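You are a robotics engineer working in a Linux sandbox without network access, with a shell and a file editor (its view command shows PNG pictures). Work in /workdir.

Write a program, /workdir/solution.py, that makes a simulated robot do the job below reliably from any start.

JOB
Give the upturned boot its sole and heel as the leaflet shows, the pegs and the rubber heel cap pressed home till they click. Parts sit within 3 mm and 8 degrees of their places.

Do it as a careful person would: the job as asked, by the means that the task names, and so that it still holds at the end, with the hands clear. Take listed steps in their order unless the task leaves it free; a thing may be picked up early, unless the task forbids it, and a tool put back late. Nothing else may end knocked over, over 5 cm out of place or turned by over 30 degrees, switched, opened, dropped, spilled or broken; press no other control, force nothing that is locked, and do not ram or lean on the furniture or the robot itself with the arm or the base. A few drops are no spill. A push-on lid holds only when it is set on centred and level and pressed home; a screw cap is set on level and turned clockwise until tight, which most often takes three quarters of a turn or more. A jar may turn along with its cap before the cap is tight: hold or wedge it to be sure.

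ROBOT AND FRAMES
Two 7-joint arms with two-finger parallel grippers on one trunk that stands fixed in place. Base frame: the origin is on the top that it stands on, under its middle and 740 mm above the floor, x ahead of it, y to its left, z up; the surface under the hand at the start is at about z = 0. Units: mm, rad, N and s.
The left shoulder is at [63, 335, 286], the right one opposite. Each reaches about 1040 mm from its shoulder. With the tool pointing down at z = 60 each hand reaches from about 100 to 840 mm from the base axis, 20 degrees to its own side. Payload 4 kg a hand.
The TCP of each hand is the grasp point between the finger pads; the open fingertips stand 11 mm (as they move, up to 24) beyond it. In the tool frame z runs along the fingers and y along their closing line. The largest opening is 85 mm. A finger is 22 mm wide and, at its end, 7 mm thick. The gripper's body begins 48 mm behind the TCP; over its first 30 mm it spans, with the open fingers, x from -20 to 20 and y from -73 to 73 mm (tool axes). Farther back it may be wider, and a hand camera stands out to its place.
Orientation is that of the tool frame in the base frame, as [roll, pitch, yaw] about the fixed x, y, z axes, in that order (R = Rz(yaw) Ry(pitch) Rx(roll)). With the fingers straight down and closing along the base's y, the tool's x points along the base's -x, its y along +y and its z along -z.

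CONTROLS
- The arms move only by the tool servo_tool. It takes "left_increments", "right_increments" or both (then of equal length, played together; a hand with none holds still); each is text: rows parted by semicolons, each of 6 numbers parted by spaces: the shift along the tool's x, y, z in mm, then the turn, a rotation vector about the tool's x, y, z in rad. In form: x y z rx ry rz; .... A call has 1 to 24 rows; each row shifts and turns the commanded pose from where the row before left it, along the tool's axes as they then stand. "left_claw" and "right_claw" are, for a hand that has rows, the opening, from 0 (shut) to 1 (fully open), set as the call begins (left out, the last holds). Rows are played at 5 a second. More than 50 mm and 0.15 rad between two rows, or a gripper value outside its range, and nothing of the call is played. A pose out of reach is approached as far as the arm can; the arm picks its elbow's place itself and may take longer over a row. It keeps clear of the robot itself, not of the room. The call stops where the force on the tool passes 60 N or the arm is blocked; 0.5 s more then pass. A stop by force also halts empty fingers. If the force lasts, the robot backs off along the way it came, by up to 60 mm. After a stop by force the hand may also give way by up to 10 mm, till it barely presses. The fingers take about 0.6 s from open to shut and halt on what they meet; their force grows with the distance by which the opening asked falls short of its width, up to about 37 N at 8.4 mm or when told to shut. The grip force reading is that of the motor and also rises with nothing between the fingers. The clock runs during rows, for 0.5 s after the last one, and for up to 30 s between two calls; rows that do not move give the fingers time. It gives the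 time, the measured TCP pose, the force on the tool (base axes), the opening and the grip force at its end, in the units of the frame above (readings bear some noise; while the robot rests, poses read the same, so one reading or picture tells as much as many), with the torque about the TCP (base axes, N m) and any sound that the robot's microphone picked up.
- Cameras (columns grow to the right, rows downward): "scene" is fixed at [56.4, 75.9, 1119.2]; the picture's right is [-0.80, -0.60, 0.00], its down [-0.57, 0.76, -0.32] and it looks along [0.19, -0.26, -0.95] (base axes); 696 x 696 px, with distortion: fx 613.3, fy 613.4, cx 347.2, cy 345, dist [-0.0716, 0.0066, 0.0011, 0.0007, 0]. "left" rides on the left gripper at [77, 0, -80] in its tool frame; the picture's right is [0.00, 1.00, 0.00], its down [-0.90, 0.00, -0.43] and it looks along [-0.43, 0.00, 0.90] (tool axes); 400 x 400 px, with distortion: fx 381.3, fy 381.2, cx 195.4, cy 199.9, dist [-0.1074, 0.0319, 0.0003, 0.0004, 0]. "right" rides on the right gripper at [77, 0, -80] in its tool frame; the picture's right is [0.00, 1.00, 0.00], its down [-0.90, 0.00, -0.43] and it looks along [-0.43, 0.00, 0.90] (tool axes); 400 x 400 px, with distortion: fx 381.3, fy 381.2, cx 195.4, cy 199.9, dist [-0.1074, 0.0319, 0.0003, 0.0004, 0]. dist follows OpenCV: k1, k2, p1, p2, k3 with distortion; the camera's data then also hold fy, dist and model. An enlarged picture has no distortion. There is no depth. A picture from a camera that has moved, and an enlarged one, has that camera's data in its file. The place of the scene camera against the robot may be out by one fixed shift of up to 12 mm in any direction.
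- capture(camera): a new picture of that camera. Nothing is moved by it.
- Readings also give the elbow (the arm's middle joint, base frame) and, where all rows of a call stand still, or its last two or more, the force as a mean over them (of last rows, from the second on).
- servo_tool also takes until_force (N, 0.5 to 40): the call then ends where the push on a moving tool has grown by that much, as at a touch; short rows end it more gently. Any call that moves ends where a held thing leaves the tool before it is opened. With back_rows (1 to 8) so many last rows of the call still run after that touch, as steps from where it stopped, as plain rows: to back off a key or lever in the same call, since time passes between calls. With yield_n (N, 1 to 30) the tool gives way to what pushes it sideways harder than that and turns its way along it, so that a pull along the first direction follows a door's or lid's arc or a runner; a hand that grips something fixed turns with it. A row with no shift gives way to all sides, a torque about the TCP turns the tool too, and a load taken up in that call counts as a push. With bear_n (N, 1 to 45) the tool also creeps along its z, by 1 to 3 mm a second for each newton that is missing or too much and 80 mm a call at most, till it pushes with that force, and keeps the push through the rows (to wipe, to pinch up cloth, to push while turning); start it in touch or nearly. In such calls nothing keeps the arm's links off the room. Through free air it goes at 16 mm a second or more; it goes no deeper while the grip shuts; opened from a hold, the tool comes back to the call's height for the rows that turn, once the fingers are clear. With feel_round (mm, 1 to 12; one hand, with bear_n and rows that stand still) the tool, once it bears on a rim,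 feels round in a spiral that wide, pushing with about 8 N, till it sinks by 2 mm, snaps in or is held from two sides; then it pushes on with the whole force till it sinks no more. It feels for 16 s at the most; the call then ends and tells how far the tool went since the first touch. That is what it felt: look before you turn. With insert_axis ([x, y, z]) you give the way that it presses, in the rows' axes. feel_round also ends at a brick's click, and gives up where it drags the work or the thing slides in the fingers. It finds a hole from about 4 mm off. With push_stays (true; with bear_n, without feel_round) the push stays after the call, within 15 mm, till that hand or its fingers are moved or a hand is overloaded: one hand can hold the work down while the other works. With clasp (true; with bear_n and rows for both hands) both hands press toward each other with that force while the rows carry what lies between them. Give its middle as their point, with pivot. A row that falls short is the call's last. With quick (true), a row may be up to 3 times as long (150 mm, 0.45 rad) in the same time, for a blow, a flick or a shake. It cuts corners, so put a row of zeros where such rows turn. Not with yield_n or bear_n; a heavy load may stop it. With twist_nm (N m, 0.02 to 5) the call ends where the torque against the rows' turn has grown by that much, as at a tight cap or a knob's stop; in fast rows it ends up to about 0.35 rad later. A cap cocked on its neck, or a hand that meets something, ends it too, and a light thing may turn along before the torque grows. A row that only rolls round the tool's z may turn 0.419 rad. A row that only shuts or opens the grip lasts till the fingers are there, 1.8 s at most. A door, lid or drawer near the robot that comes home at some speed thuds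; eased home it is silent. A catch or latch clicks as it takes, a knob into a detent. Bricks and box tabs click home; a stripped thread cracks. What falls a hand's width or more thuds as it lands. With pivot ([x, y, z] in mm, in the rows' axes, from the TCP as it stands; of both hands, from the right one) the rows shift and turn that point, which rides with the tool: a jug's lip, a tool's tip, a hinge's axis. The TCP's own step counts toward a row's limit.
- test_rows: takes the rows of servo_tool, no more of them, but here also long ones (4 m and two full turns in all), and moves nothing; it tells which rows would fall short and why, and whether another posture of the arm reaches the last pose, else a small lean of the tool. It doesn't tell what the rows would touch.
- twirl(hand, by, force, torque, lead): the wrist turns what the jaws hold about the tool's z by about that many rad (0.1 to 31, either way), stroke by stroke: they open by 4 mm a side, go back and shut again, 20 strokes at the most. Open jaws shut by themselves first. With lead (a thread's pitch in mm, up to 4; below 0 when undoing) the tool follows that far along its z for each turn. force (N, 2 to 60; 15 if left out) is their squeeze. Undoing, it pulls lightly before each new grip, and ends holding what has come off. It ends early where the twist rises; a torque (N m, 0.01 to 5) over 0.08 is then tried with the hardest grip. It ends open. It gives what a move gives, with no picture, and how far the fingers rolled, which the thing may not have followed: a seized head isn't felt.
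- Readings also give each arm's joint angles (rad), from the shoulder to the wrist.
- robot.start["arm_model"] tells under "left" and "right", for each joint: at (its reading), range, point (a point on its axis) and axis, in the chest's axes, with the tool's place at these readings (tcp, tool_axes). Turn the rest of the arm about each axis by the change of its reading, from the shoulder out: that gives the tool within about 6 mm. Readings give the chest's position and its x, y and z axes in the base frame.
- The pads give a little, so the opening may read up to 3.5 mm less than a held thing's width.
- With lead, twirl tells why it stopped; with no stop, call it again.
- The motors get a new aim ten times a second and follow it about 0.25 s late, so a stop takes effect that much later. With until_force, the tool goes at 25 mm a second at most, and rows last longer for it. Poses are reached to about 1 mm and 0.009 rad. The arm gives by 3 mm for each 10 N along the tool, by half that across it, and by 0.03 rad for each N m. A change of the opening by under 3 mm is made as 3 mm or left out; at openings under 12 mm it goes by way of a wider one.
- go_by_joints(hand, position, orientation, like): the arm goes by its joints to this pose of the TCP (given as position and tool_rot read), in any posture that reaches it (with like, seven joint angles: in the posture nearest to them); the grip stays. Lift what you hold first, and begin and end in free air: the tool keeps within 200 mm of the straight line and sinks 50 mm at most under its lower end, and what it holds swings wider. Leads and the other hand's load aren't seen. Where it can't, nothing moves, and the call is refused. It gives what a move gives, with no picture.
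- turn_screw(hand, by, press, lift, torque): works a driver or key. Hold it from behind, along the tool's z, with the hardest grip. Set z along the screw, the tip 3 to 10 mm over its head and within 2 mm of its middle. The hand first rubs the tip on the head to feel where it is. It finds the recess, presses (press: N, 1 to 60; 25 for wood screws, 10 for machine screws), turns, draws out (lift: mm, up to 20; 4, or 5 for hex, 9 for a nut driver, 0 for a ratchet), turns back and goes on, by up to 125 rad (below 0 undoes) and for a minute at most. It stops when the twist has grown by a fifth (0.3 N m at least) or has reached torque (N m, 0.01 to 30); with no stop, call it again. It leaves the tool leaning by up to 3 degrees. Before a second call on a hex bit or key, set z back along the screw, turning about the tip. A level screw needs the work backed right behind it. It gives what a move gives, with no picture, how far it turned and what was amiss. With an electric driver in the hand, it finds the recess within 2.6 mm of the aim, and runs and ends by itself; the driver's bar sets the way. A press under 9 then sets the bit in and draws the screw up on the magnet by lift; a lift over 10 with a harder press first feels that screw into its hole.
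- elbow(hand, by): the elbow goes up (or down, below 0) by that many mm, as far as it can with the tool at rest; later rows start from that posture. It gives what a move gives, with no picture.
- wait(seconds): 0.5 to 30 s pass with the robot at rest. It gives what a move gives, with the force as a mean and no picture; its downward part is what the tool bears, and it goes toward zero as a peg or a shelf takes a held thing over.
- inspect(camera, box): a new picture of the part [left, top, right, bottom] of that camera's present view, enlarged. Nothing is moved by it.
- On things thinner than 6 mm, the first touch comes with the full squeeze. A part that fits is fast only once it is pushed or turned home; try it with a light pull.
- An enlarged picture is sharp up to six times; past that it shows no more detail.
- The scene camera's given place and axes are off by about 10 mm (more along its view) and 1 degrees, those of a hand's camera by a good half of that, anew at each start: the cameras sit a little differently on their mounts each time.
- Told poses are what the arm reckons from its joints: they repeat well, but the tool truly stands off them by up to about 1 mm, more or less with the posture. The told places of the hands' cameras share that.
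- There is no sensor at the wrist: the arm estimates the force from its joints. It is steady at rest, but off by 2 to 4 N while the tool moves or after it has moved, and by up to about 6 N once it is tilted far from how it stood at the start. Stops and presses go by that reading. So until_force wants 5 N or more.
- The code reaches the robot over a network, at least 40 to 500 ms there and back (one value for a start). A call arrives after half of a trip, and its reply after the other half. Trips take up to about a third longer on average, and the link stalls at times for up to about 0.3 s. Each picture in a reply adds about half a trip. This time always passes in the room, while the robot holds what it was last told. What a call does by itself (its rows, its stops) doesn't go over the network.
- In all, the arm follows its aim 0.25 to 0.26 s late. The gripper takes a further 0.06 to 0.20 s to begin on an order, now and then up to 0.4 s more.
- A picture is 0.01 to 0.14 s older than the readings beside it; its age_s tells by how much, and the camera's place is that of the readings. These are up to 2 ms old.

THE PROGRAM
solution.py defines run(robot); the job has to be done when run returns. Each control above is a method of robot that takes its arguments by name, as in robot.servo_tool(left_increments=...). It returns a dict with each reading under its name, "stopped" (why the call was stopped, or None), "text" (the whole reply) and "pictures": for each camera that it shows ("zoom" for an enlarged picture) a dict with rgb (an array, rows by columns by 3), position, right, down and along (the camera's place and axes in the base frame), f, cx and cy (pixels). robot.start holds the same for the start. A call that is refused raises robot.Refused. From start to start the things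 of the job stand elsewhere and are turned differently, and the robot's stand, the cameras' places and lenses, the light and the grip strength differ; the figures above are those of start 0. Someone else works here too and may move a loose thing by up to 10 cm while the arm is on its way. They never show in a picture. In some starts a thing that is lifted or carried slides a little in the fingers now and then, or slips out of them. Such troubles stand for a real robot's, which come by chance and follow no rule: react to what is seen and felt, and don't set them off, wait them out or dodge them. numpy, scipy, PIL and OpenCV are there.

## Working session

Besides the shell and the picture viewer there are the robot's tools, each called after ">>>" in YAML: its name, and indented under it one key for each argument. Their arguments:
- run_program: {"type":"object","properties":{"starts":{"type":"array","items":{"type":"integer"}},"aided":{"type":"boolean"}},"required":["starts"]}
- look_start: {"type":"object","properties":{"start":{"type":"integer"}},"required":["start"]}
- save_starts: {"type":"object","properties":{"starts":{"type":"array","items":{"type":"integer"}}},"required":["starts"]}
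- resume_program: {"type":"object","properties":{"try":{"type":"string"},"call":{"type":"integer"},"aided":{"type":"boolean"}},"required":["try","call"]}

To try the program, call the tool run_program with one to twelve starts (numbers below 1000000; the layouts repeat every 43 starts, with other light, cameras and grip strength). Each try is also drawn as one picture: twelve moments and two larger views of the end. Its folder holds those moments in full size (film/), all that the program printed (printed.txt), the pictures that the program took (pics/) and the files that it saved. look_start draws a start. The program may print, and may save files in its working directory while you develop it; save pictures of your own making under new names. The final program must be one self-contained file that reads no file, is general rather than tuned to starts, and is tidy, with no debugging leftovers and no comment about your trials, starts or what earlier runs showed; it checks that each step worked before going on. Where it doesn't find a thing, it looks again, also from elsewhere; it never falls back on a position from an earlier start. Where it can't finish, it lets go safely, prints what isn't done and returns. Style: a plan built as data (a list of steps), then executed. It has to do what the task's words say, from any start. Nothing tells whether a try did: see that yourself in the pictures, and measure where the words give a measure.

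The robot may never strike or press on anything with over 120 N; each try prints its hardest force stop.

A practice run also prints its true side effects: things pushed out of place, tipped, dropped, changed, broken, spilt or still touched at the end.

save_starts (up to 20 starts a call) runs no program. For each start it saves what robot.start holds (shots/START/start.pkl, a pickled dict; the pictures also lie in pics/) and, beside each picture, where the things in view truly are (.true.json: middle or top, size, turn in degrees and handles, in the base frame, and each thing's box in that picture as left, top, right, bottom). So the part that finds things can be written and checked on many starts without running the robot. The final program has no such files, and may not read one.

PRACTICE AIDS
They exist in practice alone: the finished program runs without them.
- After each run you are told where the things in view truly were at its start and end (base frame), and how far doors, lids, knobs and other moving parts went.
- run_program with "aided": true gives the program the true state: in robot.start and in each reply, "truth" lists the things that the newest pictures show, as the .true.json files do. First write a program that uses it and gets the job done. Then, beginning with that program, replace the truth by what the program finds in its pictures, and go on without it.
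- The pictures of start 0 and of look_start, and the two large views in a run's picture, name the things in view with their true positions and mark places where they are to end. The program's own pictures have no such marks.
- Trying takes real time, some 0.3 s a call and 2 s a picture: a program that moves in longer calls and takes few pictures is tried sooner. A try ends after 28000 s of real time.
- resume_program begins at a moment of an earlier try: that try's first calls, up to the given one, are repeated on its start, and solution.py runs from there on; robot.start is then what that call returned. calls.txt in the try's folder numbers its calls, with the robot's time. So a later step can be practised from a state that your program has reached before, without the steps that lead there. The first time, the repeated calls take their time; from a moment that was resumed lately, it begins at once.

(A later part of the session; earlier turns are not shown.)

```bash
cd /workdir && cat dev/p0*.py 2>/dev/null; cat dev/p1_geometry.py dev/p2_shapes.py dev/p3_vision.py
```

```text
"""Gives the upturned boot its pegs, shank, filler, soles, heel lifts and heel cap.

The hands' cameras find each part by its colour and outline and measure its pose by its edges. Each part is measured
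where it lies, again in the fingers, and once more on the boot. Lengths are in mm, poses are 4 x 4 matrices.
"""
from collections import namedtuple
from itertools import product

import cv2
import numpy as np
from scipy.interpolate import CubicSpline
from scipy.linalg import block_diag
from scipy.ndimage import gaussian_filter1d
from scipy.optimize import least_squares
from scipy.spatial.transform import Rotation


# ---------------------------------------------------------------------------------------------------------- geometry

UP = np.array([0.0, 0.0, 1.0])
DEGREE = np.pi / 180


def first(choice):
    return choice[0]


def length(vectors):
    return np.linalg.norm(vectors, axis=-1)


def unit(vectors):
    return np.asarray(vectors, float) / np.maximum(length(vectors), 1e-9)[..., None]


def turn(vector):
    """The rotation matrix of a rotation vector."""
    return cv2.Rodrigues(np.asarray(vector, float))[0]


def pose(rotation=np.eye(3), position=(0, 0, 0)):
    matrix = np.eye(4)
    matrix[:3, :3], matrix[:3, 3] = rotation, position
    return matrix


def move(x=0.0, y=0.0, z=0.0, roll=0.0, pitch=0.0, yaw=0.0):
    return pose(turn([0, 0, yaw]) @ turn([0, pitch, 0]) @ turn([roll, 0, 0]), (x, y, z))


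def nudge(step):
    """The pose of a shift and a rotation vector."""
    return pose(turn(step[3:]), step[:3])


def inverse(frame):
    return pose(frame[:3, :3].T, -frame[:3, :3].T @ frame[:3, 3])


def apply(frame, points):
    return np.asarray(points, float) @ frame[:3, :3].T + frame[:3, 3]


def gap(start, end):
    """The shift and the rotation vector that lead from one pose to another, in the axes of the first."""
    between = inverse(start) @ end
    return np.r_[between[:3, 3], Rotation.from_matrix(between[:3, :3]).as_rotvec()]


def raised(frame, height):
    return move(z=height) @ frame


def backed(tool, distance):
    return tool @ move(z=-distance)


def heading(frame):
    return np.arctan2(frame[1, 0], frame[0, 0])


def downward(yaw=0.0, pitch=0.0):
    """A tool that points down with its camera's side toward yaw; a positive pitch swings the fingers to that side."""
    return move(yaw=yaw, roll=np.pi) @ move(pitch=pitch)


def box_distance(points, low, high):
    """Signed distance of points from a box."""
    beyond = np.maximum(np.subtract(low, points), np.subtract(points, high))
    return length(np.maximum(beyond, 0)) + np.minimum(beyond.max(-1), 0)


def rod_distance(points, start, end):
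    """Distance of points from a straight piece of line."""
    axis, offset = np.subtract(end, start), points - np.asarray(start, float)
    return length(offset - np.clip(offset @ axis / (axis @ axis), 0, 1)[..., None] * axis)


# ------------------------------------------------------------------------------------------------------------ shapes
# The boot's frame has its origin in the rear peg hole, x toward the toe and z up. Soles, lifts and the cap have theirs
# under their rear hole, the other parts under their middle.

INSOLE = [(-12.4, 0), (-11, -9.2), (-5.4, -16.1), (5, -20.6), (20, -23.7), (40, -25.7), (58, -26.9), (76, -28.5),
          (94, -29.8), (112, -30.1), (130.1, -28.5), (146.4, -24.3), (158.6, -18.2), (167, -10.7), (171, -0.1),
          (170.6, 10.2), (165.5, 19.4), (155.9, 25.4), (141.9, 29.8), (126, 31.5), (110, 31.4), (93.9, 29.5),
          (77.9, 26.9), (66, 25.1), (56, 24.5), (40, 24.6), (20, 23.5), (5, 20.7), (-5.4, 16.1), (-11, 9.2)]
HOLES = [(22, -12), (22, 12), (0, 0)]
HEEL_MIDDLE = np.mean(HOLES, axis=0)
BREAST = 36.0           # where the flat front of the heel lies
SEAT_HEIGHT = 142.6     # of the boot's heel seat above the table
RAMP = np.arctan2(9.42, 54.7)
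PEG_LENGTH, PEG_RADIUS, PEG_CHAMFER, PEG_DEPTH = 34.5, 3.0, 1.2, 8.0
PEG_TOP = PEG_LENGTH - PEG_DEPTH

# A colour as log(red / green), log(blue / green) and log(green), each less that of the table, and their tolerances.
Colour = namedtuple("Colour", "red blue light hue_spread light_spread", defaults=(0.06, 0.35))


def arch(x):
    """Height of the insole along the boot."""
    return np.interp(x, [39.3, 94, 141, 241], [0, 9.42, 9.42, -4.2])


def resample(loop, spacing):
    """Evenly spaced points along a closed polygon."""
    loop = np.vstack([loop, loop[:1]])
    run = np.r_[0, np.cumsum(length(np.diff(loop, axis=0)))]
    spots = np.linspace(0, run[-1], int(run[-1] / spacing), endpoint=False)
    return np.c_[np.interp(spots, run, loop[:, 0]), np.interp(spots, run, loop[:, 1])]


def sole_outline(margin):
    knots = np.array(INSOLE + INSOLE[:1])
    run = np.r_[0, np.cumsum(length(np.diff(knots, axis=0)))]
    curve, spots = CubicSpline(run, knots, bc_type="periodic"), np.arange(0, run[-1], 0.5)
    return curve(spots) + margin * unit(curve(spots, 1))[:, ::-1] * [1, -1]


def heel_outline(margin):
    outline = sole_outline(margin)
    return outline[outline[:, 0] <= BREAST + 0.25]


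def rounded_box(x, y, size_x, size_y, radius):
    angles = (np.arange(64) + 0.5) * np.pi / 32
    ring = np.c_[np.cos(angles), np.sin(angles)]
    return (x, y) + np.sign(ring) * (size_x / 2 - radius, size_y / 2 - radius) + radius * ring


def peg_holes(radius):
    return [rounded_box(x, y, 2 * radius, 2 * radius, radius) for x, y in HOLES]


class Plate:
    """A flat or arched part, given by the outlines in its upper face (all anticlockwise)."""

    def __init__(self, outline, thickness, colour, holes=(), pockets=(), arched=False, top=None):
        self.outline, self.holes, self.thickness, self.colour = outline, holes, thickness, colour
        self.top = thickness if top is None else top
        self.arched = arched
        self.size = np.ptp(outline[:, 0])
        self.middle = self.on_top((outline.min(0) + outline.max(0))[None] / 2)[0]
        loops = [(outline, 1, 1.2 + self.size / 80)] + [(loop, -1, 1.3) for loop in holes]
        edges = []
        for loop, side, spacing in loops + [(loop, -1, 4.0) for loop in pockets]:
            fine = self.on_top(resample(loop, spacing / 4))
            tangents = unit(np.roll(fine, -1, axis=0) - np.roll(fine, 1, axis=0))
            edges.append(np.c_[fine, tangents, side * np.cross(tangents, UP), np.full(len(fine), side > 0)][::4])
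        edges = np.vstack(edges)
        self.points, self.tangents, self.outward = edges[:, :3], edges[:, 3:6], edges[:, 6:9]
        self.walls = edges[:, 9] * thickness
        self.inner = (self.points - 2.0 * self.outward)[self.walls > 0]

    def on_top(self, places):
        return np.c_[places, self.top + self.arched * arch(places[:, 0])]

    def reshaped(self, factor):
        """The part with its width scaled by a factor; -1 turns it over."""
        sign = int(np.sign(factor))
        outline, *holes = [loop[::sign] * [1, factor] for loop in [self.outline, *self.holes]]
        return Plate(outline, self.thickness, self.colour, holes, arched=sign * self.arched)

    def edges(self, eye):
        """Points on the edges seen from the eye, their tangents, outward directions and the walls under them."""
        return self.points, self.tangents, self.outward, self.walls


class Peg:
    """A chamfered dowel along z."""

    size, colour, arched = PEG_LENGTH, Colour(0.42, -0.2, -0.05, 0.12, 0.5), False
    middle = PEG_LENGTH / 2 * UP
    inner = np.outer(np.arange(2, PEG_LENGTH - 1), UP)

    def edges(self, eye):
        """The silhouette from the eye: two straight sides and the two rounded ends."""
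        view = unit(self.middle - eye)
        side = unit(np.cross(view, UP))
        along = np.cross(side, view)
        heights = np.outer(np.linspace(2, PEG_LENGTH - 2, 26), UP)
        points = [heights + PEG_RADIUS * side, heights - PEG_RADIUS * side]
        outward = [np.tile(side, (26, 1)), np.tile(-side, (26, 1))]
        angles = np.linspace(25, 155, 9) * DEGREE
        for end, sign in ((0, -1), (PEG_LENGTH, 1)):
            normals = np.outer(np.cos(angles), side) + sign * np.outer(np.sin(angles), along)
            spokes = unit(normals * [1, 1, 0])
            face = end * UP + (PEG_RADIUS - PEG_CHAMFER) * spokes
            shoulder = (end - sign * PEG_CHAMFER) * UP + PEG_RADIUS * spokes
            points.append(np.where(np.sum((face - shoulder) * normals, axis=1, keepdims=True) > 0, face, shoulder))
            outward.append(normals)
        points, outward = np.vstack(points), np.vstack(outward)
        tangents = np.cross(view, outward)
        tangents[:52] = UP
        return points, tangents, outward, np.zeros(len(points))


BOOT = Plate(sole_outline(0), 7.0, Colour(0.33, -0.175, 0.27), peg_holes(3.25), arched=True, top=0,
             pockets=[rounded_box(66.5, 0, 52, 14, 3.2), rounded_box(118, 3.5, 44, 42, 8.2)])
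PEG_BLOCK = Plate(rounded_box(0, 0, 140, 40, 0.5), 16.0, Colour(0.125, 0.155, 0.03, 0.05))
PEG = Peg()
LYING = move(-PEG_LENGTH / 2, 0, PEG_RADIUS, pitch=np.pi / 2)       # a peg's pose when it lies on the origin
# How a loose peg looks from above, lying and standing, with its pose in that outline's frame.
PEG_OUTLINES = [(Plate(rounded_box(0, 0, PEG_LENGTH, 6, 1), PEG_RADIUS, PEG.colour), LYING),
                (Plate(rounded_box(0, 0, 7, 7, 3.5), 25.0, PEG.colour), move())]
SHANK = Plate(rounded_box(0, 0, 50, 12, 3.1), 1.5, Colour(0.17, 0.12, 0.45, 0.035, 0.4))
CORK = Plate(rounded_box(0, 0, 42, 40, 8.3), 4.0, Colour(0.48, -0.33, 0.03, 0.08))
MIDSOLE = Plate(sole_outline(1.5), 4.0, Colour(0.48, -0.32, 0.1, 0.07), peg_holes(3.5), arched=True)
OUTSOLE = Plate(sole_outline(1.5), 4.5, Colour(0.25, 0.115, -0.68), peg_holes(3.5), arched=True)
BROWN_LIFT = Plate(heel_outline(0.5), 4.4, Colour(0.55, -0.085, -0.5, 0.08), peg_holes(3.55))
CREAM_LIFT = Plate(heel_outline(-0.33), 4.4, Colour(0.26, -0.085, 0.46), peg_holes(3.55))
RED_LIFT = Plate(heel_outline(-1.1), 4.4, Colour(0.92, 0.01, -0.66, 0.14), peg_holes(3.55))
CAP = Plate(heel_outline(-1.63), 6.6, Colour(0.245, 0.115, -0.65))


# ------------------------------------------------------------------------------------------------------------ vision

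# A measured pose, its covariance (shift and turn about the shape's middle), the share of the shape's edges that were
# found, and how far they lie off in the last picture.
Fit = namedtuple("Fit", "pose doubt support misfit")
Hint = namedtuple("Hint", "score pose")


def fingertip(width):
    """How far the fingertips stand beyond the TCP at an opening."""
    return np.sqrt(57.15 ** 2 - (width / 2 - 5.3) ** 2) - 32.5


def camera_pose(data):
    axes = np.c_[data["right"], data["down"], data["along"]]
    return pose(Rotation.from_matrix(axes).as_matrix(), data["position"])


def shades(rgb):
    """log(red / green), log(blue / green) and log(green) of colours."""
    logs = np.log(np.maximum(rgb, 0) + 4)
    return np.stack([logs[..., 0] - logs[..., 1], logs[..., 2] - logs[..., 1], logs[..., 1]], axis=-1)


class Lens:
    """What is learned about one camera: the error of its mount and the hue in which it shows the table."""

    def __init__(self):
        self.error = np.eye(4)
        self.hues = np.empty((0, 2))
        self.table_hue = np.array([-0.2, -0.1])

    def learn_hue(self, picture):
        hues = picture.shades[::6, ::6, :2].reshape(-1, 2)
        self.hues = np.vstack([self.hues, hues[(hues[:, 0] < -0.06) & (hues[:, 1] < 0.04)]])
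        if len(self.hues) > 400:
            greenness = -self.hues.sum(1)
            self.table_hue = np.median(self.hues[greenness >= np.percentile(greenness, 70)], axis=0)
            for _ in range(4):
                self.table_hue = self.hues[length(self.hues - self.table_hue) < 0.06].mean(0)


class Picture:
    """One picture with its camera's geometry. tool and width place the fingers; balls stand for arms in the view."""

    def __init__(self, data, lens, tool=None, width=None, balls=np.empty((0, 4))):
        self.lens, self.tool, self.width = lens, tool, width
        self.told = camera_pose(data)
        self.focal = np.array([data["f"], data.get("fy", data["f"])])
        self.centre = np.array([data["cx"], data["cy"]]) - 0.5
        self.distortion = np.array(data.get("dist", np.zeros(5)))
        self.rgb = cv2.GaussianBlur(np.float32(data["rgb"]), (0, 0), 0.6)
        self.shades = shades(cv2.GaussianBlur(self.rgb, (0, 0), 0.8))
        grid = np.stack(np.meshgrid(*[np.linspace(0, len(self.rgb) - 1, 80)] * 2), axis=-1)
        rays, offsets = self.rays(grid), balls[:, :3] - self.camera[:3, 3]
        hidden = self.behind_fingers(self.camera[:3, 3] + 300 * rays)
        hidden |= np.any(rays @ offsets.T > np.sqrt(np.maximum(length(offsets) ** 2 - balls[:, 3] ** 2, 0)), axis=1)
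        self.clear = cv2.resize(np.float32(~hidden).reshape(80, 80), self.rgb.shape[1::-1])

    @property
    def camera(self):
        return self.told @ self.lens.error

    def project(self, points):
        """Pixels of points; those far off the view come out as -1."""
        local = apply(inverse(self.camera), points)
        depth = np.maximum(local[..., 2], 1e-3)
        x, y = local[..., 0] / depth, local[..., 1] / depth
        (k1, k2, p1, p2, _), r = self.distortion, x * x + y * y
        gain = 1 + k1 * r + k2 * r * r
        flat = np.stack([x * gain + 2 * p1 * x * y + p2 * (r + 2 * x * x),
                         y * gain + 2 * p2 * x * y + p1 * (r + 2 * y * y)], axis=-1)
        return np.where((r < 1.2)[..., None], flat * self.focal + self.centre, -1).astype(np.float32)

    def behind_fingers(self, points):
        hidden = np.zeros(points.shape[:-1], bool)
        if self.tool is not None:
            eye = apply(inverse(self.tool), self.camera[:3, 3])
            rays = apply(inverse(self.tool), points) - eye + 1e-6
            half, tip = self.width / 2, fingertip(self.width)
            for side, (deep, low) in product((1, -1), ((9, tip + 0.7), (16, tip - 5), (30, tip - 32))):
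                corners = np.array([[-12, side * (half - 0.3), -60], [12, side * (half + deep), low]]) - eye
                first, second = corners[0] / rays, corners[1] / rays
                enter, leave = np.minimum(first, second).max(-1), np.maximum(first, second).min(-1)
                hidden |= (enter < leave) & (enter < 1)
        return hidden

    def sample(self, image, points):
        """The values of an image of this picture at a grid of points, and which of the points are in the frame."""
        pixels = self.project(points)
        inside = np.all((pixels >= 0) & (pixels <= np.array(image.shape[1::-1]) - 1), axis=-1)
        values = cv2.remap(image, pixels.reshape(len(points), -1, 2), None, cv2.INTER_LINEAR)
        return values.reshape(points.shape[:-1] + image.shape[2:]), inside

    def table(self):
        """Which pixels show the table."""
        return (length(self.shades[..., :2] - self.lens.table_hue) < 0.06) & (self.clear > 0.9)

    def likeness(self, colour):
        """How well each pixel matches a colour, from 0 to 1."""
        misfit = (length(self.shades[..., :2] - self.lens.table_hue - colour[:2]) / colour.hue_spread) ** 2
        table = self.table()
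        if table.mean() > 0.04:
            light = self.shades[..., 2] - np.median(self.shades[..., 2][table])
            misfit += ((light - colour.light) / colour.light_spread) ** 2
        glare = (self.rgb.min(-1) > 225) & (colour.light > 0.35)
        return np.float32(np.maximum(1 / (1 + (misfit / 2) ** 2), 0.8 * glare) * self.clear)

    def rays(self, pixels):
        matrix = np.array([[self.focal[0], 0, self.centre[0]], [0, self.focal[1], self.centre[1]], [0, 0, 1]])
        flat = cv2.undistortPoints(np.float64(pixels).reshape(-1, 1, 2), matrix, self.distortion).reshape(-1, 2)
        return unit(np.c_[flat, np.ones(len(flat))]) @ self.camera[:3, :3].T

    def ground(self, mask, height=0.0):
        """Where the rays of the marked pixels meet a level plane; those that run nearly level are left out."""
        rays, eye = self.rays(np.argwhere(mask)[:, ::-1]) if mask.any() else np.empty((0, 3)), self.camera[:3, 3]
        rays = rays[rays[:, 2] < -0.3]
        return eye + rays * ((height - eye[2]) / rays[:, 2:])

    def trace(self, shape, frame, reach, keep):
        """Looks across each edge of a posed shape for where the shape's own colour ends.

        Gives the edge points and their directions across the view, how far out the edge was found, how far out the
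        foot of its wall would show, how distinct it is, and the size of a pixel.
        """
        eye = apply(inverse(frame), self.camera[:3, 3])
        points, tangents, outward, walls = shape.edges(eye)
        across = unit(np.cross(tangents, points - eye))
        across *= np.sign(np.sum(across * outward, axis=1))[:, None]
        foot = np.maximum(-walls * across[:, 2], 0)
        pixel = length(shape.middle - eye) / self.focal[0]
        step = max(pixel / 2, reach / 16)
        offsets = np.arange(-reach - 7 * step, reach + foot.max() + 7 * step, step)
        lines = points[:, None] + offsets[:, None] * across[:, None]
        strips = lines[:, :, None] + np.linspace(-1, 1, 5)[:, None] * max(pixel, 0.6) * tangents[:, None, None]
        colours, inside = self.sample(self.rgb, apply(frame, strips))
        profile = colours.mean(2)

        def in_view(spots):
            return ~self.behind_fingers(apply(frame, spots)) & keep(spots)

        own, shown = self.sample(self.rgb, apply(frame, shape.inner)[:, None])
        shown = shown[:, 0] & in_view(shape.inner)
        seen = inside.all((1, 2)) & in_view(points) & in_view(points + (0.4 + pixel) * across) & (shown.sum() > 3)
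        if not seen.any():
            return np.empty((0, 10))
        change = np.log(profile + 10) - np.log(np.median(own[shown, 0], axis=0) + 10)
        light = change.mean(-1, keepdims=True)
        change = (change - light) / 0.11 + light / 0.6
        rise = length(gaussian_filter1d(change, 2.0, axis=1, order=1, mode="nearest"))
        rise = rise / np.hypot(1, rise / 0.25) / (1 + np.sum(np.roll(change, 5, axis=1) ** 2, axis=-1))
        astray = offsets - np.clip(offsets, 0, foot[:, None])
        peak = (rise * np.exp(-(astray / (reach + step)) ** 2))[:, 5:-7].argmax(1) + 5
        rows = np.arange(len(points))
        distinct = np.clip(rise[rows, peak] / 0.04, 0, 1)
        slope = length(gaussian_filter1d(profile, 2.0, axis=1, order=1, mode="nearest"))
        for _ in range(4):
            peak = peak - 1 + slope[rows[:, None], peak[:, None] + [-1, 0, 1]].argmax(1)
        before, top, after = slope[rows[:, None], peak[:, None] + [-1, 0, 1]].T
        found = offsets[peak] + step * np.clip((after - before) / np.maximum(4 * top - 2 * (before + after), 1e-6), -1, 1)
        return np.c_[points, across, found, foot, distinct, np.full(len(points), pixel)][seen]


def everywhere(points):
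    return np.ones(points.shape[:-1], bool)


def doubt(x, y, z, roll, pitch, yaw):
    return np.diag(np.square([x, y, z, roll, pitch, yaw]))


def doubt_at(frame, spread):
    """A covariance of shift and turn as it shows in another frame of the same rigid body."""
    rotation, position = frame[:3, :3].T, frame[:3, 3]
    change = np.block([[rotation, rotation @ np.cross(position, np.eye(3))], [np.zeros((3, 3)), rotation]])
    return change @ spread @ change.T


def fit(shape, pictures, guess, guess_doubt, reach=4.0, keep=everywhere):
    """The pose near a guess that lays a shape's edges on those in some pictures. keep picks the points that can show.

    The last picture counts as exact. The others may be shifted against it by what an arm errs, and the shape may show
    a little fatter or thinner than it is. The support is that of the picture which agrees least.
    """
    about, frame, earlier = move(*shape.middle), guess, pictures[:-1]
    slack = [0.12] + [0.4 if picture.lens is pictures[-1].lens else 1.5 for picture in earlier for _ in range(3)]
    prior = block_diag(np.linalg.inv(guess_doubt), np.diag(1 / np.square(slack)))
    step = np.zeros(len(prior))
    for round_ in range(9):
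        span = max(reach * 0.68 ** round_, max(slack) + 0.4)
        traces = [picture.trace(shape, frame, span, keep) for picture in pictures]
        if min(map(len, traces)) < 10:
            return Fit(guess, guess_doubt, 0.0, np.inf)
        edges, source = np.vstack(traces), np.repeat(np.arange(len(traces)), [len(trace) for trace in traces])
        points, across, (found, foot, distinct, pixel) = edges[:, :3], edges[:, 3:6], edges[:, 6:].T
        slopes = np.column_stack([across, np.cross(points - shape.middle, across), np.ones(len(edges))]
                                 + [across * (source == index)[:, None] for index in range(len(earlier))])
        noise = 0.08 + 0.25 * pixel
        trust = np.minimum(1, 30 / np.bincount(source)[source]) * distinct / noise ** 2
        drift = np.r_[gap(guess @ about, frame @ about), np.zeros(len(slack))]
        step[:6] = 0
        for scale in span * np.array([0.8, 0.5, 0.3, 0.3]):
            miss = found - slopes @ step
            miss -= np.clip(miss, 0, foot) if round_ < 2 else foot * (miss > foot / 2)
            weights = trust / (1 + (miss / np.maximum(scale, 1.5 * noise)) ** 2) ** 2
            firmness = slopes.T @ (weights[:, None] * slopes) + prior
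            step += np.linalg.solve(firmness, slopes.T @ (weights * miss) - prior @ (drift + step))
        frame = frame @ about @ nudge(step[:6]) @ inverse(about)
    agrees = (np.abs(miss) < 3 * noise) & (distinct > 0.5)
    return Fit(frame, np.linalg.inv(firmness)[:6, :6], np.min(np.bincount(source, agrees) / np.bincount(source)),
               np.minimum(np.abs(miss), 0.4)[source == len(earlier)].mean())


def relief(picture, frame, half_length, half_width):
    """How uneven the brightness is across a strip round the origin of a frame."""
    across = np.linspace(-1, 1, 60)
    strip = [[(x, y * half_width, 0) for x in np.linspace(-half_length, half_length, 30)] for y in across]
    profile = picture.sample(picture.shades, apply(frame, strip))[0][..., 2].mean(1)
    return np.std(profile - np.polyval(np.polyfit(across, profile, 2), across))


def open_hole(picture, frame):
    """Whether a picture shows an empty peg hole at the origin of a frame."""
    circle = np.array([(np.cos(angle), np.sin(angle), 0) for angle in np.arange(12) * np.pi / 6])
    inside, around = np.median(picture.sample(picture.shades, apply(frame, [1.2 * circle, 7 * circle]))[0][..., 2], axis=1)
    return inside < around - 0.8


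def spot(shape, picture, height, near=None, radius=0.0, count=3):
    """The best places for a level shape whose top is at a height, by colour: anywhere in the picture, or near a point."""
    cell = max(0.8, shape.size / 100)
    margin = shape.size / 2 + 12
    likeness = picture.likeness(shape.colour)
    if near is None:
        extent = picture.ground(cv2.blur(likeness, (3, 3)) > 0.5, height)[:, :2]
        if len(extent) < 8:
            return []
        low, high = np.maximum(extent.min(0), -700) - margin, np.minimum(extent.max(0), 850) + margin
    else:
        low, high = near[:2] - radius - margin, near[:2] + radius + margin
    if np.any(high - low < 2 * margin):
        return []
    x, y = np.meshgrid(np.arange(low[0], high[0] + cell, cell), np.arange(low[1], high[1] + cell, cell))
    plane = np.stack([x, y, np.full_like(x, height)], axis=-1)
    view, inside = picture.sample(likeness, plane)
    view *= inside
    half = int(margin / cell)
    best, best_yaw = -1.0, 0.0
    for yaw in np.arange(0, 360, 6) * DEGREE:
        score = cv2.matchTemplate(view, stencil(shape, yaw, cell, half), cv2.TM_CCORR)
        best, best_yaw = np.maximum(score, best), np.where(score > best, yaw, best_yaw)
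    hints = []
    for _ in range(count):
        _, score, _, (column, row) = cv2.minMaxLoc(best)
        place = move(*plane[row + half, column + half], yaw=best_yaw[row, column]) @ move(*-shape.middle)
        hints.append(Hint(score, place))
        cv2.circle(best, (column, row), int(0.5 * shape.size / cell), -1, -1)
    return [hint for hint in hints if hint.score > 0.15]


def stencil(shape, yaw, cell, half):
    """Weights that add up the likeness inside a turned shape and take off that around it and in its holes."""
    def filled(loops):
        mask = np.zeros((2 * half + 1, 2 * half + 1), np.uint8)
        for loop in loops:
            corners = (loop - shape.middle[:2]) @ turn(yaw * UP)[:2, :2].T / cell + half
            cv2.fillPoly(mask, [np.int32(np.round(corners * 16))], 1, shift=4)
        return mask > 0

    body, holes = filled([shape.outline]), filled(shape.holes)
    outside = cv2.distanceTransform(np.uint8(~body), cv2.DIST_L2, 3) * cell
    ring, body = (outside > 2) & (outside < 9), body & ~holes
    return np.float32(body / body.sum() - 1.6 * ring / ring.sum() - 0.12 * holes / max(holes.sum(), 1))
```

```bash
cd /workdir && cat dev/p4_motion.py dev/p5_job.py
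```

```text
# -------------------------------------------------------------------------------------------------------------- room

CLUTTER = 42.0          # nothing loose on the table stands higher
LEAFLET_WIDTH, LEAFLET_DEPTH, LEAFLET_HEIGHT = 420.0, 193.0, 265.0
PAPER = Colour(0.23, 0.08, 0.7, 0.09, 0.3)


class Room:
    """The obstacles: the robot's own stand, the boot, the leaflet, and walls wherever no table top has been seen."""

    def __init__(self, shoulders):
        self.shoulders = shoulders
        self.boot = self.leaflet = self.walls = None
        self.pegs = []
        self.table = np.array([shoulder[:2] + offset for shoulder in shoulders for offset in ([90, 90], [0, 110])] * 9)
        self.paper_edge = np.empty((0, 2))
        self.space = None

    def note(self, picture):
        """Takes in where a picture shows bare table, and where white paper borders on it."""
        table = np.uint8(picture.table())
        if table.mean() > 0.04:
            sparse = np.zeros(table.shape, bool)
            sparse[::5, ::5] = True
            bare = cv2.erode(table, np.ones((5, 5))) > 0
            border = (cv2.dilate(np.uint8(bare), np.ones((15, 15))) > 0) & (picture.likeness(PAPER) > 0.5)
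            self.table = np.vstack([self.table, picture.ground(bare & sparse)[:, :2]])
            self.paper_edge = np.vstack([self.paper_edge, picture.ground(border)[:, :2]])
        cells = np.uint8(np.histogram2d(*self.table.T, [np.arange(-900, 901, 10)] * 2)[0] > 0)
        self.space = 10 * cv2.distanceTransform(cv2.morphologyEx(cells, cv2.MORPH_CLOSE, np.ones((3, 3))), cv2.DIST_L2, 3)
        if self.boot is not None:
            ahead = heading(self.boot) + np.pi / 2
            angles = ahead + np.arange(-20, 115, 5) * DEGREE
            normals = np.c_[np.cos(angles), np.sin(angles)]
            self.leaflet = self.find_leaflet(ahead) or self.leaflet
            offsets = np.sort(self.table @ normals.T, axis=0)[-8]
            if self.leaflet is not None:
                frame, right, left = self.leaflet
                back = apply(frame, (LEAFLET_DEPTH - 20, (right + left) / 2, 0))
                offsets = np.maximum(offsets, normals @ back[:2])
            self.walls = normals, offsets

    def find_leaflet(self, ahead):
        """The frame of the leaflet's lower edge, which is the first long white edge behind the boot, and its ends."""
        lines = []
        for yaw in ahead + np.arange(-25, 26) * DEGREE:
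            frame = move(*self.boot[:2, 3], yaw=yaw)
            depth, side = ((self.paper_edge - frame[:2, 3]) @ frame[:2, :2]).T
            cells = np.histogram2d(depth, side, [np.arange(100, 480, 4), np.arange(-700, 500, 10)])[0] > 0
            runs = (cells[1:] | cells[:-1]).sum(1)
            lines += [(104 + 4 * index, run, frame) for index, run in enumerate(runs) if run >= 13]
        if not lines:
            return None
        nearest = min(line[0] for line in lines)
        depth, _, frame = max((line for line in lines if line[0] < nearest + 110), key=lambda line: line[1])
        frame = frame @ move(x=depth)
        depth, side = ((self.paper_edge - frame[:2, 3]) @ frame[:2, :2]).T
        first, middle, last = np.percentile(side[np.abs(depth) < 5], [3, 50, 97])
        depth, side = ((self.table - frame[:2, 3]) @ frame[:2, :2]).T
        beside = side[(depth > 25) & (depth < 70)]
        right = max(beside[beside < middle].max(initial=-np.inf), min(last - LEAFLET_WIDTH, first) - 10)
        left = min(beside[beside > middle].min(initial=np.inf), max(first + LEAFLET_WIDTH, last) + 10)
        return frame, right, left

    def free_space(self, points):
        """How far the bare table reaches round the places under some points."""
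        cells = np.clip((points[..., :2] + 900) // 10, 0, len(self.space) - 1).astype(int)
        return self.space[cells[..., 0], cells[..., 1]]

    def boot_distance(self, points):
        if self.boot is None:
            return points[:, 2] - 200
        local = apply(inverse(self.boot), points)
        distances = [box_distance(local, (-25, -55, -150), (144, 55, -131)),
                     box_distance(local, (-17, -32, -150), (80, 32, -1)),
                     box_distance(local, (60, -34, -45), (174, 35, 4))]
        distances += [rod_distance(local, (*hole, 0), (*hole, PEG_TOP - 2)) - PEG_RADIUS for hole in self.pegs]
        return np.min(distances, axis=0)

    def leaflet_distance(self, points):
        if self.leaflet is None:
            return points[:, 2] - LEAFLET_HEIGHT - 10
        frame, right, left = self.leaflet
        x, y, z = apply(inverse(frame), points).T
        face = (z * LEAFLET_DEPTH - x * LEAFLET_HEIGHT) / np.hypot(LEAFLET_DEPTH, LEAFLET_HEIGHT)
        return np.max([face, z - LEAFLET_HEIGHT, right - y, y - left], axis=0) - 10

    def body_distance(self, points):
        """How far points are from the boot and from the robot's own stand."""
        distances = [rod_distance(points, (0, 0, 0), (0, 0, 70)) - 55,
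                     box_distance(points, (-120, -42, 80), (62, 42, 135)),
                     rod_distance(points, (0, 0, 100), (-60, 0, 1100)) - 40]
        distances += [rod_distance(points, shoulder * [1, 1, 0], shoulder) - 76 for shoulder in self.shoulders]
        return np.min(distances + [self.boot_distance(points)] * (self.boot is not None), axis=0)

    def distance(self, points):
        """How far points are from the nearest obstacle."""
        distances = [self.body_distance(points), self.boot_distance(points), self.leaflet_distance(points)]
        if self.walls is not None:
            normals, offsets = self.walls
            distances.append((offsets - points[:, :2] @ normals.T).min(1))
        return np.min(distances, axis=0)


# -------------------------------------------------------------------------------------------------------------- arms

FULL_OPENING = 85.0
CRUISE = 270.0          # height of the TCP on longer ways


class Trouble(Exception):
    """Something did not go as meant; the step in hand has to start over."""


class Linkage:
    """The joints of one arm."""

    def __init__(self, model, chest):
        self.zero, (self.low, self.high) = np.array(model["at"]), np.array(model["range"]).T
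        self.points, self.axes = np.array(model["point"]) + chest, unit(model["axis"])
        self.tool = pose(Rotation.from_matrix(np.transpose(model["tool_axes"])).as_matrix(), model["tcp"] + chest)
        self.shoulder = np.r_[self.points[0, :2], self.points[1, 2]]

    def forward(self, angles):
        """The tool's pose, and a point on and the axis of each joint."""
        rotation, shift = np.eye(3), np.zeros(3)
        points, axes = np.empty((7, 3)), np.empty((7, 3))
        for i in range(7):
            points[i], axes[i] = rotation @ self.points[i] + shift, rotation @ self.axes[i]
            rotation = turn(axes[i] * (angles[i] - self.zero[i])) @ rotation
            shift = points[i] - rotation @ self.points[i]
        return pose(rotation, shift) @ self.tool, points, axes

    def solve(self, target):
        """Joint angles that reach a pose with the elbow up and some room left in every joint, or None."""
        wrist = target[:3, 3] - 360 * target[:3, 2] - self.shoulder
        angles = np.array([np.sign(self.axes[0, 2]) * np.arctan2(wrist[1], wrist[0]), 0.6, 0, 1.7, 0, 0.84, 0])
        tool, _, axes = self.forward(angles)
        angles[6] = np.arctan2(np.cross(tool[:3, 0], target[:3, 0]) @ axes[6], tool[:3, 0] @ target[:3, 0])
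        spare = np.array([0.1, 0.1, 0.1, 0.06, 0.1, 0.08, 0.2])
        low, high, pull = self.low + spare, self.high - spare, np.array([0, 0, 1e-3, 0, 3e-4, 0, 0])
        low[3] = 0.25
        for _ in range(40):
            angles = np.clip(angles, low, high)
            tool, points, axes = self.forward(angles)
            error = np.r_[(target[:3, 3] - tool[:3, 3]) / 300, cv2.Rodrigues(target[:3, :3] @ tool[:3, :3].T)[0][:, 0]]
            slopes = np.c_[np.cross(axes, tool[:3, 3] - points) / 300, axes].T
            stiffness, drive = slopes.T @ slopes + np.diag(pull + 2e-4), slopes.T @ error - pull * angles
            step = np.linalg.solve(stiffness, drive)
            free = ~((angles <= low) & (step < 0) | (angles >= high) & (step > 0))
            step[:] = 0
            step[free] = np.linalg.solve(stiffness[np.ix_(free, free)], drive[free])
            if np.abs(step).max() < 1e-3:
                break
            angles = angles + step * min(1, 0.4 / np.abs(step).max())
        return np.clip(angles, low, high) if length(error) < 0.006 else None


def hand_balls(width):
    """Balls (x, y, z, radius) that fill a hand at an opening: the ends of its pads, its fingers, then its body."""
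    half, tip = width / 2, fingertip(width)
    balls = [(x, side * (half + 4), tip - 4, 4) for x in (-7, 0, 7) for side in (1, -1)]
    for side in (1, -1):
        balls += [(x, side * (half + 7), tip - back, 7) for x in (-5, 5) for back in (13, 24)]
        balls += [(0, side * (half + 13), tip - 40, 17), (0, side * (32 + half / 2), -62, 21)]
    balls += [(0, 0, -72, 26), (0, 0, -105, 45), (0, 0, -150, 45), (0, 0, -205, 48), (0, 0, -260, 48)]
    return np.array(balls + [(80, 0, -92, 30), (45, 0, -110, 30), (55, 0, -190, 35)], float)


PAD_BALLS, FINGER_BALLS = 6, 18
NO_BALLS = np.empty((0, 4))


def placed(frame, balls):
    return np.c_[apply(frame, balls[:, :3]), balls[:, 3]]


class Arm:
    """One arm with its hand and camera."""

    def __init__(self, robot, name):
        self.robot, self.name, self.lens = robot, name, Lens()
        self.linkage = Linkage(robot.start["arm_model"][name], np.array(robot.start["chest position"]))
        self.room = self.other = None
        self.read(robot.start)
        self.aim = self.tool
        self.clicked = False            # whether something was heard to snap in, and not to pop out again
        self.load = NO_BALLS            # balls that fill what the hand carries
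        self.barred = []                # joint angles that the arm has failed to reach
        self.first_view = Picture(robot.start["pictures"][name], self.lens, self.tool, self.width)
        self.told_mount = inverse(self.tool) @ self.first_view.told

    def read(self, reply):
        def reading(key):
            return np.array(reply[f"{self.name}_{key}"])

        self.tool = pose(Rotation.from_euler("xyz", reading("tool_rot")).as_matrix(), reading("position"))
        self.angles, self.width, self.force = reading("joint angles"), float(reading("width")), reading("ft_force")

    @property
    def mount(self):
        return self.told_mount @ self.lens.error

    def balls(self, angles, width, tool=None, loaded=True):
        """Balls that fill the hand, its load and the arm."""
        reckoned, joints, _ = self.linkage.forward(angles)
        links = np.vstack([np.linspace(joints[1], joints[3], 8)[3:], np.linspace(joints[3], joints[5], 7)[1:],
                           [(2 * joints[5] + joints[6]) / 3]])
        hand = placed(reckoned if tool is None else tool, np.vstack([hand_balls(width), self.load[:len(self.load) * loaded]]))
        return np.vstack([hand, np.c_[links, np.full(len(links), 56)]])

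    def clearance(self, balls, floor=CLUTTER, alone=False):
        """The gap between balls and the room, a level floor or, unless alone, the other arm."""
        gaps = np.minimum(self.room.distance(balls[:, :3]), balls[:, 2] - floor)
        if not alone:
            other = self.other.balls(self.other.angles, self.other.width)
            gaps = np.minimum(gaps, (length(balls[:, None, :3] - other[:, :3]) - other[:, 3] - 20).min(1))
        return np.min(gaps - balls[:, 3])

    def solve(self, target):
        angles = self.linkage.solve(target)
        return None if angles is None or any(np.abs(angles - other).max() < 0.15 for other in self.barred) else angles

    def posture(self, target, margin=12):
        """Joint angles for a pose in free air, or None."""
        angles = self.solve(target)
        width = self.width if len(self.load) else FULL_OPENING
        return angles if angles is not None and self.clearance(self.balls(angles, width)) > margin else None

    def way_clear(self, start, end):
        steps = int(np.abs(end - start)[:6].sum() / 0.06 + abs(end - start)[6] / 0.2) + 3
        gaps = [self.clearance(self.balls(angles, self.width)) for angles in np.linspace(start, end, steps)]
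        return min(gaps) > min(12, gaps[0] - 2, gaps[-1] - 2)

    def route(self, target):
        """Poses, with their joint angles, by which the arm gets to a target without touching anything, or None."""
        def above(frame, height):
            return raised(frame, max(height - frame[2, 3], 0))

        def detours():
            yield []
            for height in (CRUISE, CRUISE + 110):
                up, over = above(self.aim, height), above(target, height)
                yield from ([up], [over], [up, over])
            entries = [[], [above(target, CRUISE)], [above(backed(target, 100), CRUISE), backed(target, 100)]]
            exits = [backed(self.aim, 100)]
            if self.room.boot is not None:
                away = unit((self.aim[:3, 3] - apply(self.room.boot, BOOT.middle)) * [1, 1, 0])
                exits += [move(*distance * turn(yaw * UP) @ away) @ self.aim
                          for distance, yaw in product((60, 120), (0, 0.8, -0.8))]
            for entry, exit_ in product(entries, exits):
                yield [exit_, above(exit_, CRUISE)] + entry
            yield [above(self.aim, CRUISE)] + entries[-1]
            for distance, yaw in product((330, 430), np.array([0, -40, 40, -80, 80, -120, 120]) * DEGREE):
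                middle = move(*self.linkage.shoulder[:2], CRUISE + 110, yaw=yaw) @ move(distance) @ downward()
                yield from ([middle], [above(self.aim, CRUISE), middle, above(target, CRUISE)])

        goal = self.solve(target)
        for poses in detours() if goal is not None else ():
            postures = [self.angles] + [self.posture(frame, 5) for frame in poses] + [goal]
            if all(angles is not None for angles in postures):
                legs = list(zip(postures, postures[1:]))
                if all(abs(end[0] - start[0]) < 1.7 and self.way_clear(start, end) for start, end in legs):
                    return list(zip(poses + [target], postures[1:]))
        return None

    def call(self, control, **arguments):
        try:
            reply = getattr(self.robot, control)(**arguments)
        except self.robot.Refused as refusal:
            self.barred += [np.array(arguments["like"])] if "like" in arguments else []
            raise Trouble(f"the {self.name} arm refused a move: {refusal}") from None
        self.read(reply)
        heard = str(reply.get("heard"))
        self.clicked = "snap" in heard or self.clicked and "pop" not in heard
        return reply

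    def travel(self, target):
        """Goes to a pose by the joints, round the obstacles."""
        route = self.route(target)
        if route is None:
            raise Trouble(f"the {self.name} arm has no free way")
        for frame, angles in route:
            orientation = Rotation.from_matrix(frame[:3, :3]).as_euler("xyz").tolist()
            reply = self.call("go_by_joints", hand=self.name, position=frame[:3, 3].tolist(), orientation=orientation,
                              like=angles.tolist())
            self.aim = self.tool if reply["stopped"] else frame
            if reply["stopped"]:
                raise Trouble(f"the {self.name} arm was stopped on its way: {reply['stopped']}")

    def line(self, target, step=15.0, opening=None, rest=0, **options):
        """Moves the tool straight to a pose, then rests for some rows. Gives the reply."""
        start, way = self.aim, gap(self.aim, target)
        count = int(np.ceil(max(min(length(way[:3]) / step, 24 - rest), length(way[3:]) / 0.1) - 1e-6))
        rows = [np.r_[turn(way[3:] * i / count).T @ way[:3], way[3:]] / count for i in range(count)]
        rows += [np.zeros(6)] * max(rest, not rows)
        options[f"{self.name}_increments"] = ";".join(" ".join(f"{value:.5f}" for value in row) for row in rows)
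        if opening is not None:
            options[f"{self.name}_claw"] = min(opening / FULL_OPENING, 1.0)
        reply = self.call("servo_tool", **options)
        if not reply["stopped"]:
            self.aim = target
        elif "now lies on" in reply["stopped"] and count:
            self.aim = start @ nudge(way * (gap(start, self.tool)[:3] @ way[:3]) / (way[:3] @ way[:3]))
        else:
            self.aim = self.tool
        return reply

    def glide(self, target, step=15.0, **options):
        """A straight move that must meet nothing."""
        reply = self.line(target, step, **options)
        if reply["stopped"]:
            raise Trouble(f"the {self.name} hand was stopped on its way: {reply['stopped']}")
        if length(gap(self.tool, target)[:3]) > 5:
            self.barred.append(self.angles)
            raise Trouble(f"the {self.name} hand did not get where it was sent")

    def open(self, width):
        return self.line(self.aim, opening=width, rest=4)

    def look(self, points=None):
        """A picture by the hand's camera: the whole view, or enlarged round some points."""
        balls = self.other.balls(self.other.angles, self.other.width)
        if points is not None:
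            edge = len(self.first_view.rgb)
            pixels = self.first_view.project(apply(self.first_view.tool @ inverse(self.tool), points))
            pixels = np.clip(pixels[pixels[:, 0] != -1], 0, edge)
            side = int(max(np.ptp(pixels, axis=0).max() + 16, edge / 6)) if len(pixels) else edge
            if side < 0.85 * edge:
                corner = np.clip((pixels.min(0) + pixels.max(0) - side) / 2, 0, edge - side).astype(int)
                reply = self.robot.inspect(camera=self.name, box=np.r_[corner, corner + side].tolist())
                return Picture(reply["pictures"]["zoom"], self.lens, self.tool, self.width, balls)
        reply = self.robot.capture(camera=self.name)
        return Picture(reply["pictures"][self.name], self.lens, self.tool, self.width, balls)

    def viewpoint(self, point, distance, yaw, pitch):
        """The tool's pose from which the camera looks at a point."""
        rotation = downward(yaw, pitch)[:3, :3]
        return pose(rotation, point - rotation @ apply(self.mount, distance * UP))

    def sees(self, tool, point):
        eye = (tool @ self.mount)[:3, 3]
        return self.room.distance(np.linspace(point, eye, 20)[3:]).min() > -5

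    def view(self, point, distance, pitches=(20, 0, 40, -20, 55)):
        """Takes the camera to the handiest place from which it has a point in view. Tells whether there is one."""
        choices = []
        for (rank, pitch), yaw in product(enumerate(pitches), heading(self.aim) + np.arange(12) * np.pi / 6):
            tool = self.viewpoint(point, distance, yaw, pitch * DEGREE)
            angles = self.posture(tool) if self.sees(tool, point) else None
            if angles is not None:
                choices.append((np.abs(angles - self.angles).max() + 0.3 * abs(angles[6]) + 1.5 * rank, tool))
        for _, tool in sorted(choices, key=first)[:6]:
            if self.route(tool):
                self.travel(tool)
                if self.width < FULL_OPENING - 5:
                    self.open(FULL_OPENING)
                return True
        return False


# --------------------------------------------------------------------------------------------------------- workbench

SURVEY = [("left", move(400, 130, 470) @ downward(0, 10 * DEGREE)),
          ("right", move(310, -280, 470) @ downward(0, 20 * DEGREE)),
          ("left", move(330, 230, 470) @ downward(-90 * DEGREE, 12 * DEGREE)),
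          ("right", move(330, -120, 470) @ downward(0, 10 * DEGREE)),
          ("left", move(250, 100, 470) @ downward(40 * DEGREE, 20 * DEGREE)),
          ("right", move(300, -60, 470) @ downward(60 * DEGREE, 25 * DEGREE))]
# Yaw against the arm's own direction, pitch and distance of the views by which a camera is trued on the boot: three of
# the far ones first, then the near ones, which are like those at work.
FAR_VIEWS = [(0, 25, 300), (0, -5, 220), (-75, 45, 240), (0, 50, 240), (75, 25, 220), (-40, 30, 240), (40, 0, 240)]
NEAR_VIEWS = [(-140, 0, 150), (-90, 25, 160), (-45, 0, 145), (0, 30, 160), (45, 0, 145), (90, 25, 160), (140, 0, 150)]
TABLE_GRID = np.array(list(product(np.arange(-240.0, 640, 80), np.arange(-680.0, 700, 80), [10.0])))
VIEW_DOUBT = doubt(0.3, 0.3, 0.3, 0.002, 0.002, 0.002)      # between two poses of an arm


class Bench:
    """The two arms and what they know of the table."""

    def __init__(self, robot):
        self.robot = robot
        self.left, self.right = Arm(robot, "left"), Arm(robot, "right")
        self.arms = {"left": self.left, "right": self.right}
        self.room = Room([self.left.linkage.shoulder, self.right.linkage.shoulder])
        for arm, other in ((self.left, self.right), (self.right, self.left)):
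            arm.room, arm.other = self.room, other
        self.boots = {}         # the boot's pose as each arm measures it
        self.overviews = []
        self.unseen = TABLE_GRID
        self.active = self.right

    def take_in(self, picture):
        """Learns the boot's place and the room's bounds from a wide picture, and keeps it for finding parts."""
        picture.lens.learn_hue(picture)
        self.overviews.append(picture)
        if self.room.boot is None:
            for hint in spot(BOOT, picture, SEAT_HEIGHT + 5, count=1):
                found = fit(BOOT, [picture], hint.pose, doubt(10, 10, 10, 0.01, 0.01, 0.1), 6)
                if hint.score > 0.55 and found.support > 0.7:
                    self.room.boot = found.pose
        self.room.note(picture)
        clear, inside = picture.sample(cv2.erode(picture.clear, np.ones((25, 25)), borderValue=0), TABLE_GRID[:, None])
        rays = np.linspace(TABLE_GRID, picture.camera[:3, 3], 16)[1:]
        unhidden = self.room.body_distance(rays.reshape(-1, 3)).reshape(15, -1).min(0) > 0
        seen = TABLE_GRID[(clear[:, 0] > 0.9) & inside[:, 0] & unhidden]
        self.unseen = self.unseen[length(self.unseen[:, None] - seen).min(1, initial=99) > 1]
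        return picture

    def explore(self, near):
        """Looks at the nearest stretch of table that has not been seen lately. Tells whether there was one."""
        places = self.unseen[self.room.distance(self.unseen) > -25]
        if len(places):
            nearest = places[np.argmin(length(places - near))]
            arm = self.view(places[length(places - nearest) < 170].mean(0), 380) or self.view(nearest, 300)
            self.unseen = self.unseen[length(self.unseen - nearest) > (1 if arm else 90)]
            if arm:
                self.take_in(arm.look())
        return len(places) > 0

    def survey(self):
        """Looks over the table from high up. Tells whether the boot and the leaflet were found."""
        for arm in self.arms.values():
            arm.lens.learn_hue(arm.first_view)
        for index, (name, tool) in enumerate(SURVEY):
            arm = self.arms[name]
            if index < 3 or self.room.leaflet is None:
                if arm.route(tool) is None:
                    self.make_way(arm, tool[:3, 3])
                arm.travel(tool)
                self.take_in(arm.look())
        for arm in self.arms.values():
            self.room.note(arm.first_view)
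        return self.room.leaflet is not None

    def make_way(self, arm, *places):
        """Parks the other arm well away from the places where an arm is going to work."""
        self.active, idle = arm, arm.other

        def distance(angles):
            balls = idle.balls(angles, idle.width)
            rods = [(place * [1, 1, 0], place * [1, 1, 0] + 700 * UP) for place in places]
            rods += [(top, arm.linkage.shoulder + 400 * UP) for _, top in rods]
            return min(np.min(rod_distance(balls[:, :3], *rod) - balls[:, 3]) for rod in rods)

        choices = [(min(distance(idle.angles), 260), None)]
        for yaw, (reach, height, pitch) in product(np.arange(-120, 121, 15), ((270, 330, 0), (380, 660, 40))):
            tool = move(*idle.linkage.shoulder[:2], height, yaw=yaw * DEGREE) @ move(reach) @ downward(0, pitch * DEGREE)
            angles = idle.posture(tool, 25) if choices[0][0] < 240 else None
            if angles is not None:
                choices.append((min(distance(angles), 260) - 12 * np.abs(angles - idle.angles).max() - 10, tool))
        for _, tool in sorted(choices, key=lambda choice: -choice[0]):
            if tool is None:
                return
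            if idle.route(tool):
                return idle.travel(tool)

    def view(self, point, distance, arms=None):
        """Brings a camera to look at a point. Gives its arm, or None."""
        def effort(arm):
            return abs(length(point[:2] - arm.linkage.shoulder[:2]) - 350) + 120 * (arm is not self.active)

        for arm in sorted(arms or self.arms.values(), key=effort):
            self.make_way(arm, point)
            if arm.view(point, distance):
                return arm
        return None

    def true_camera(self, arm):
        """Measures the boot from several sides, which tells both its pose and how the camera sits on the hand."""
        boot, sightings = self.room.boot, []
        self.make_way(arm, boot[:3, 3], apply(boot, 2 * BOOT.middle))
        outward = np.arctan2(*(boot[:2, 3] - arm.linkage.shoulder[:2])[::-1])
        for view in FAR_VIEWS + NEAR_VIEWS:
            near, (yaw, pitch, distance) = view in NEAR_VIEWS, view
            middle = apply(boot, (40, 0, 0) if near else BOOT.middle)
            tool = arm.viewpoint(middle, distance, outward + yaw * DEGREE, pitch * DEGREE)
            if near != (len(sightings) >= 3) or arm.posture(tool) is None or arm.route(tool) is None:
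                continue
            arm.travel(tool)
            picture = arm.look()
            hints = [] if near else spot(BOOT, picture, middle[2], middle, 30, count=1)
            guess, spread = hints[0].pose if hints else boot, 3 if near else 10
            found = fit(BOOT, [picture], guess, doubt(spread, spread, spread, 0.03, 0.03, 0.05), 4 if near else 6)
            if found.support > 0.75:
                sightings.append((picture.told, inverse(picture.camera) @ found.pose, found.doubt + VIEW_DOUBT))
                boot, arm.lens.error = reconcile(sightings, boot)
                self.room.boot = boot
        self.boots[arm.name] = boot
        return len(sightings) >= 5


def reconcile(sightings, boot):
    """The pose of the level boot and the error of the camera's mount that agree best with sightings of the boot."""
    about = move(*BOOT.middle)

    def unpack(values):
        return move(*values[:3], yaw=values[3]), nudge(values[4:])

    def misfits(values):
        frame, error = unpack(values)
        parts = [np.linalg.solve(np.linalg.cholesky(spread), gap(told @ error @ seen @ about, frame @ about))
                 for told, seen, spread in sightings]
        return np.concatenate(parts + [values[4:] / np.repeat([6, 0.01], 3), [(values[2] - SEAT_HEIGHT) / 0.7]])

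    start = np.r_[boot[:3, 3], heading(boot), np.zeros(6)]
    return unpack(least_squares(misfits, start, x_scale=[1, 1, 1, 0.01] + [1] * 3 + [0.01] * 3).x)
```

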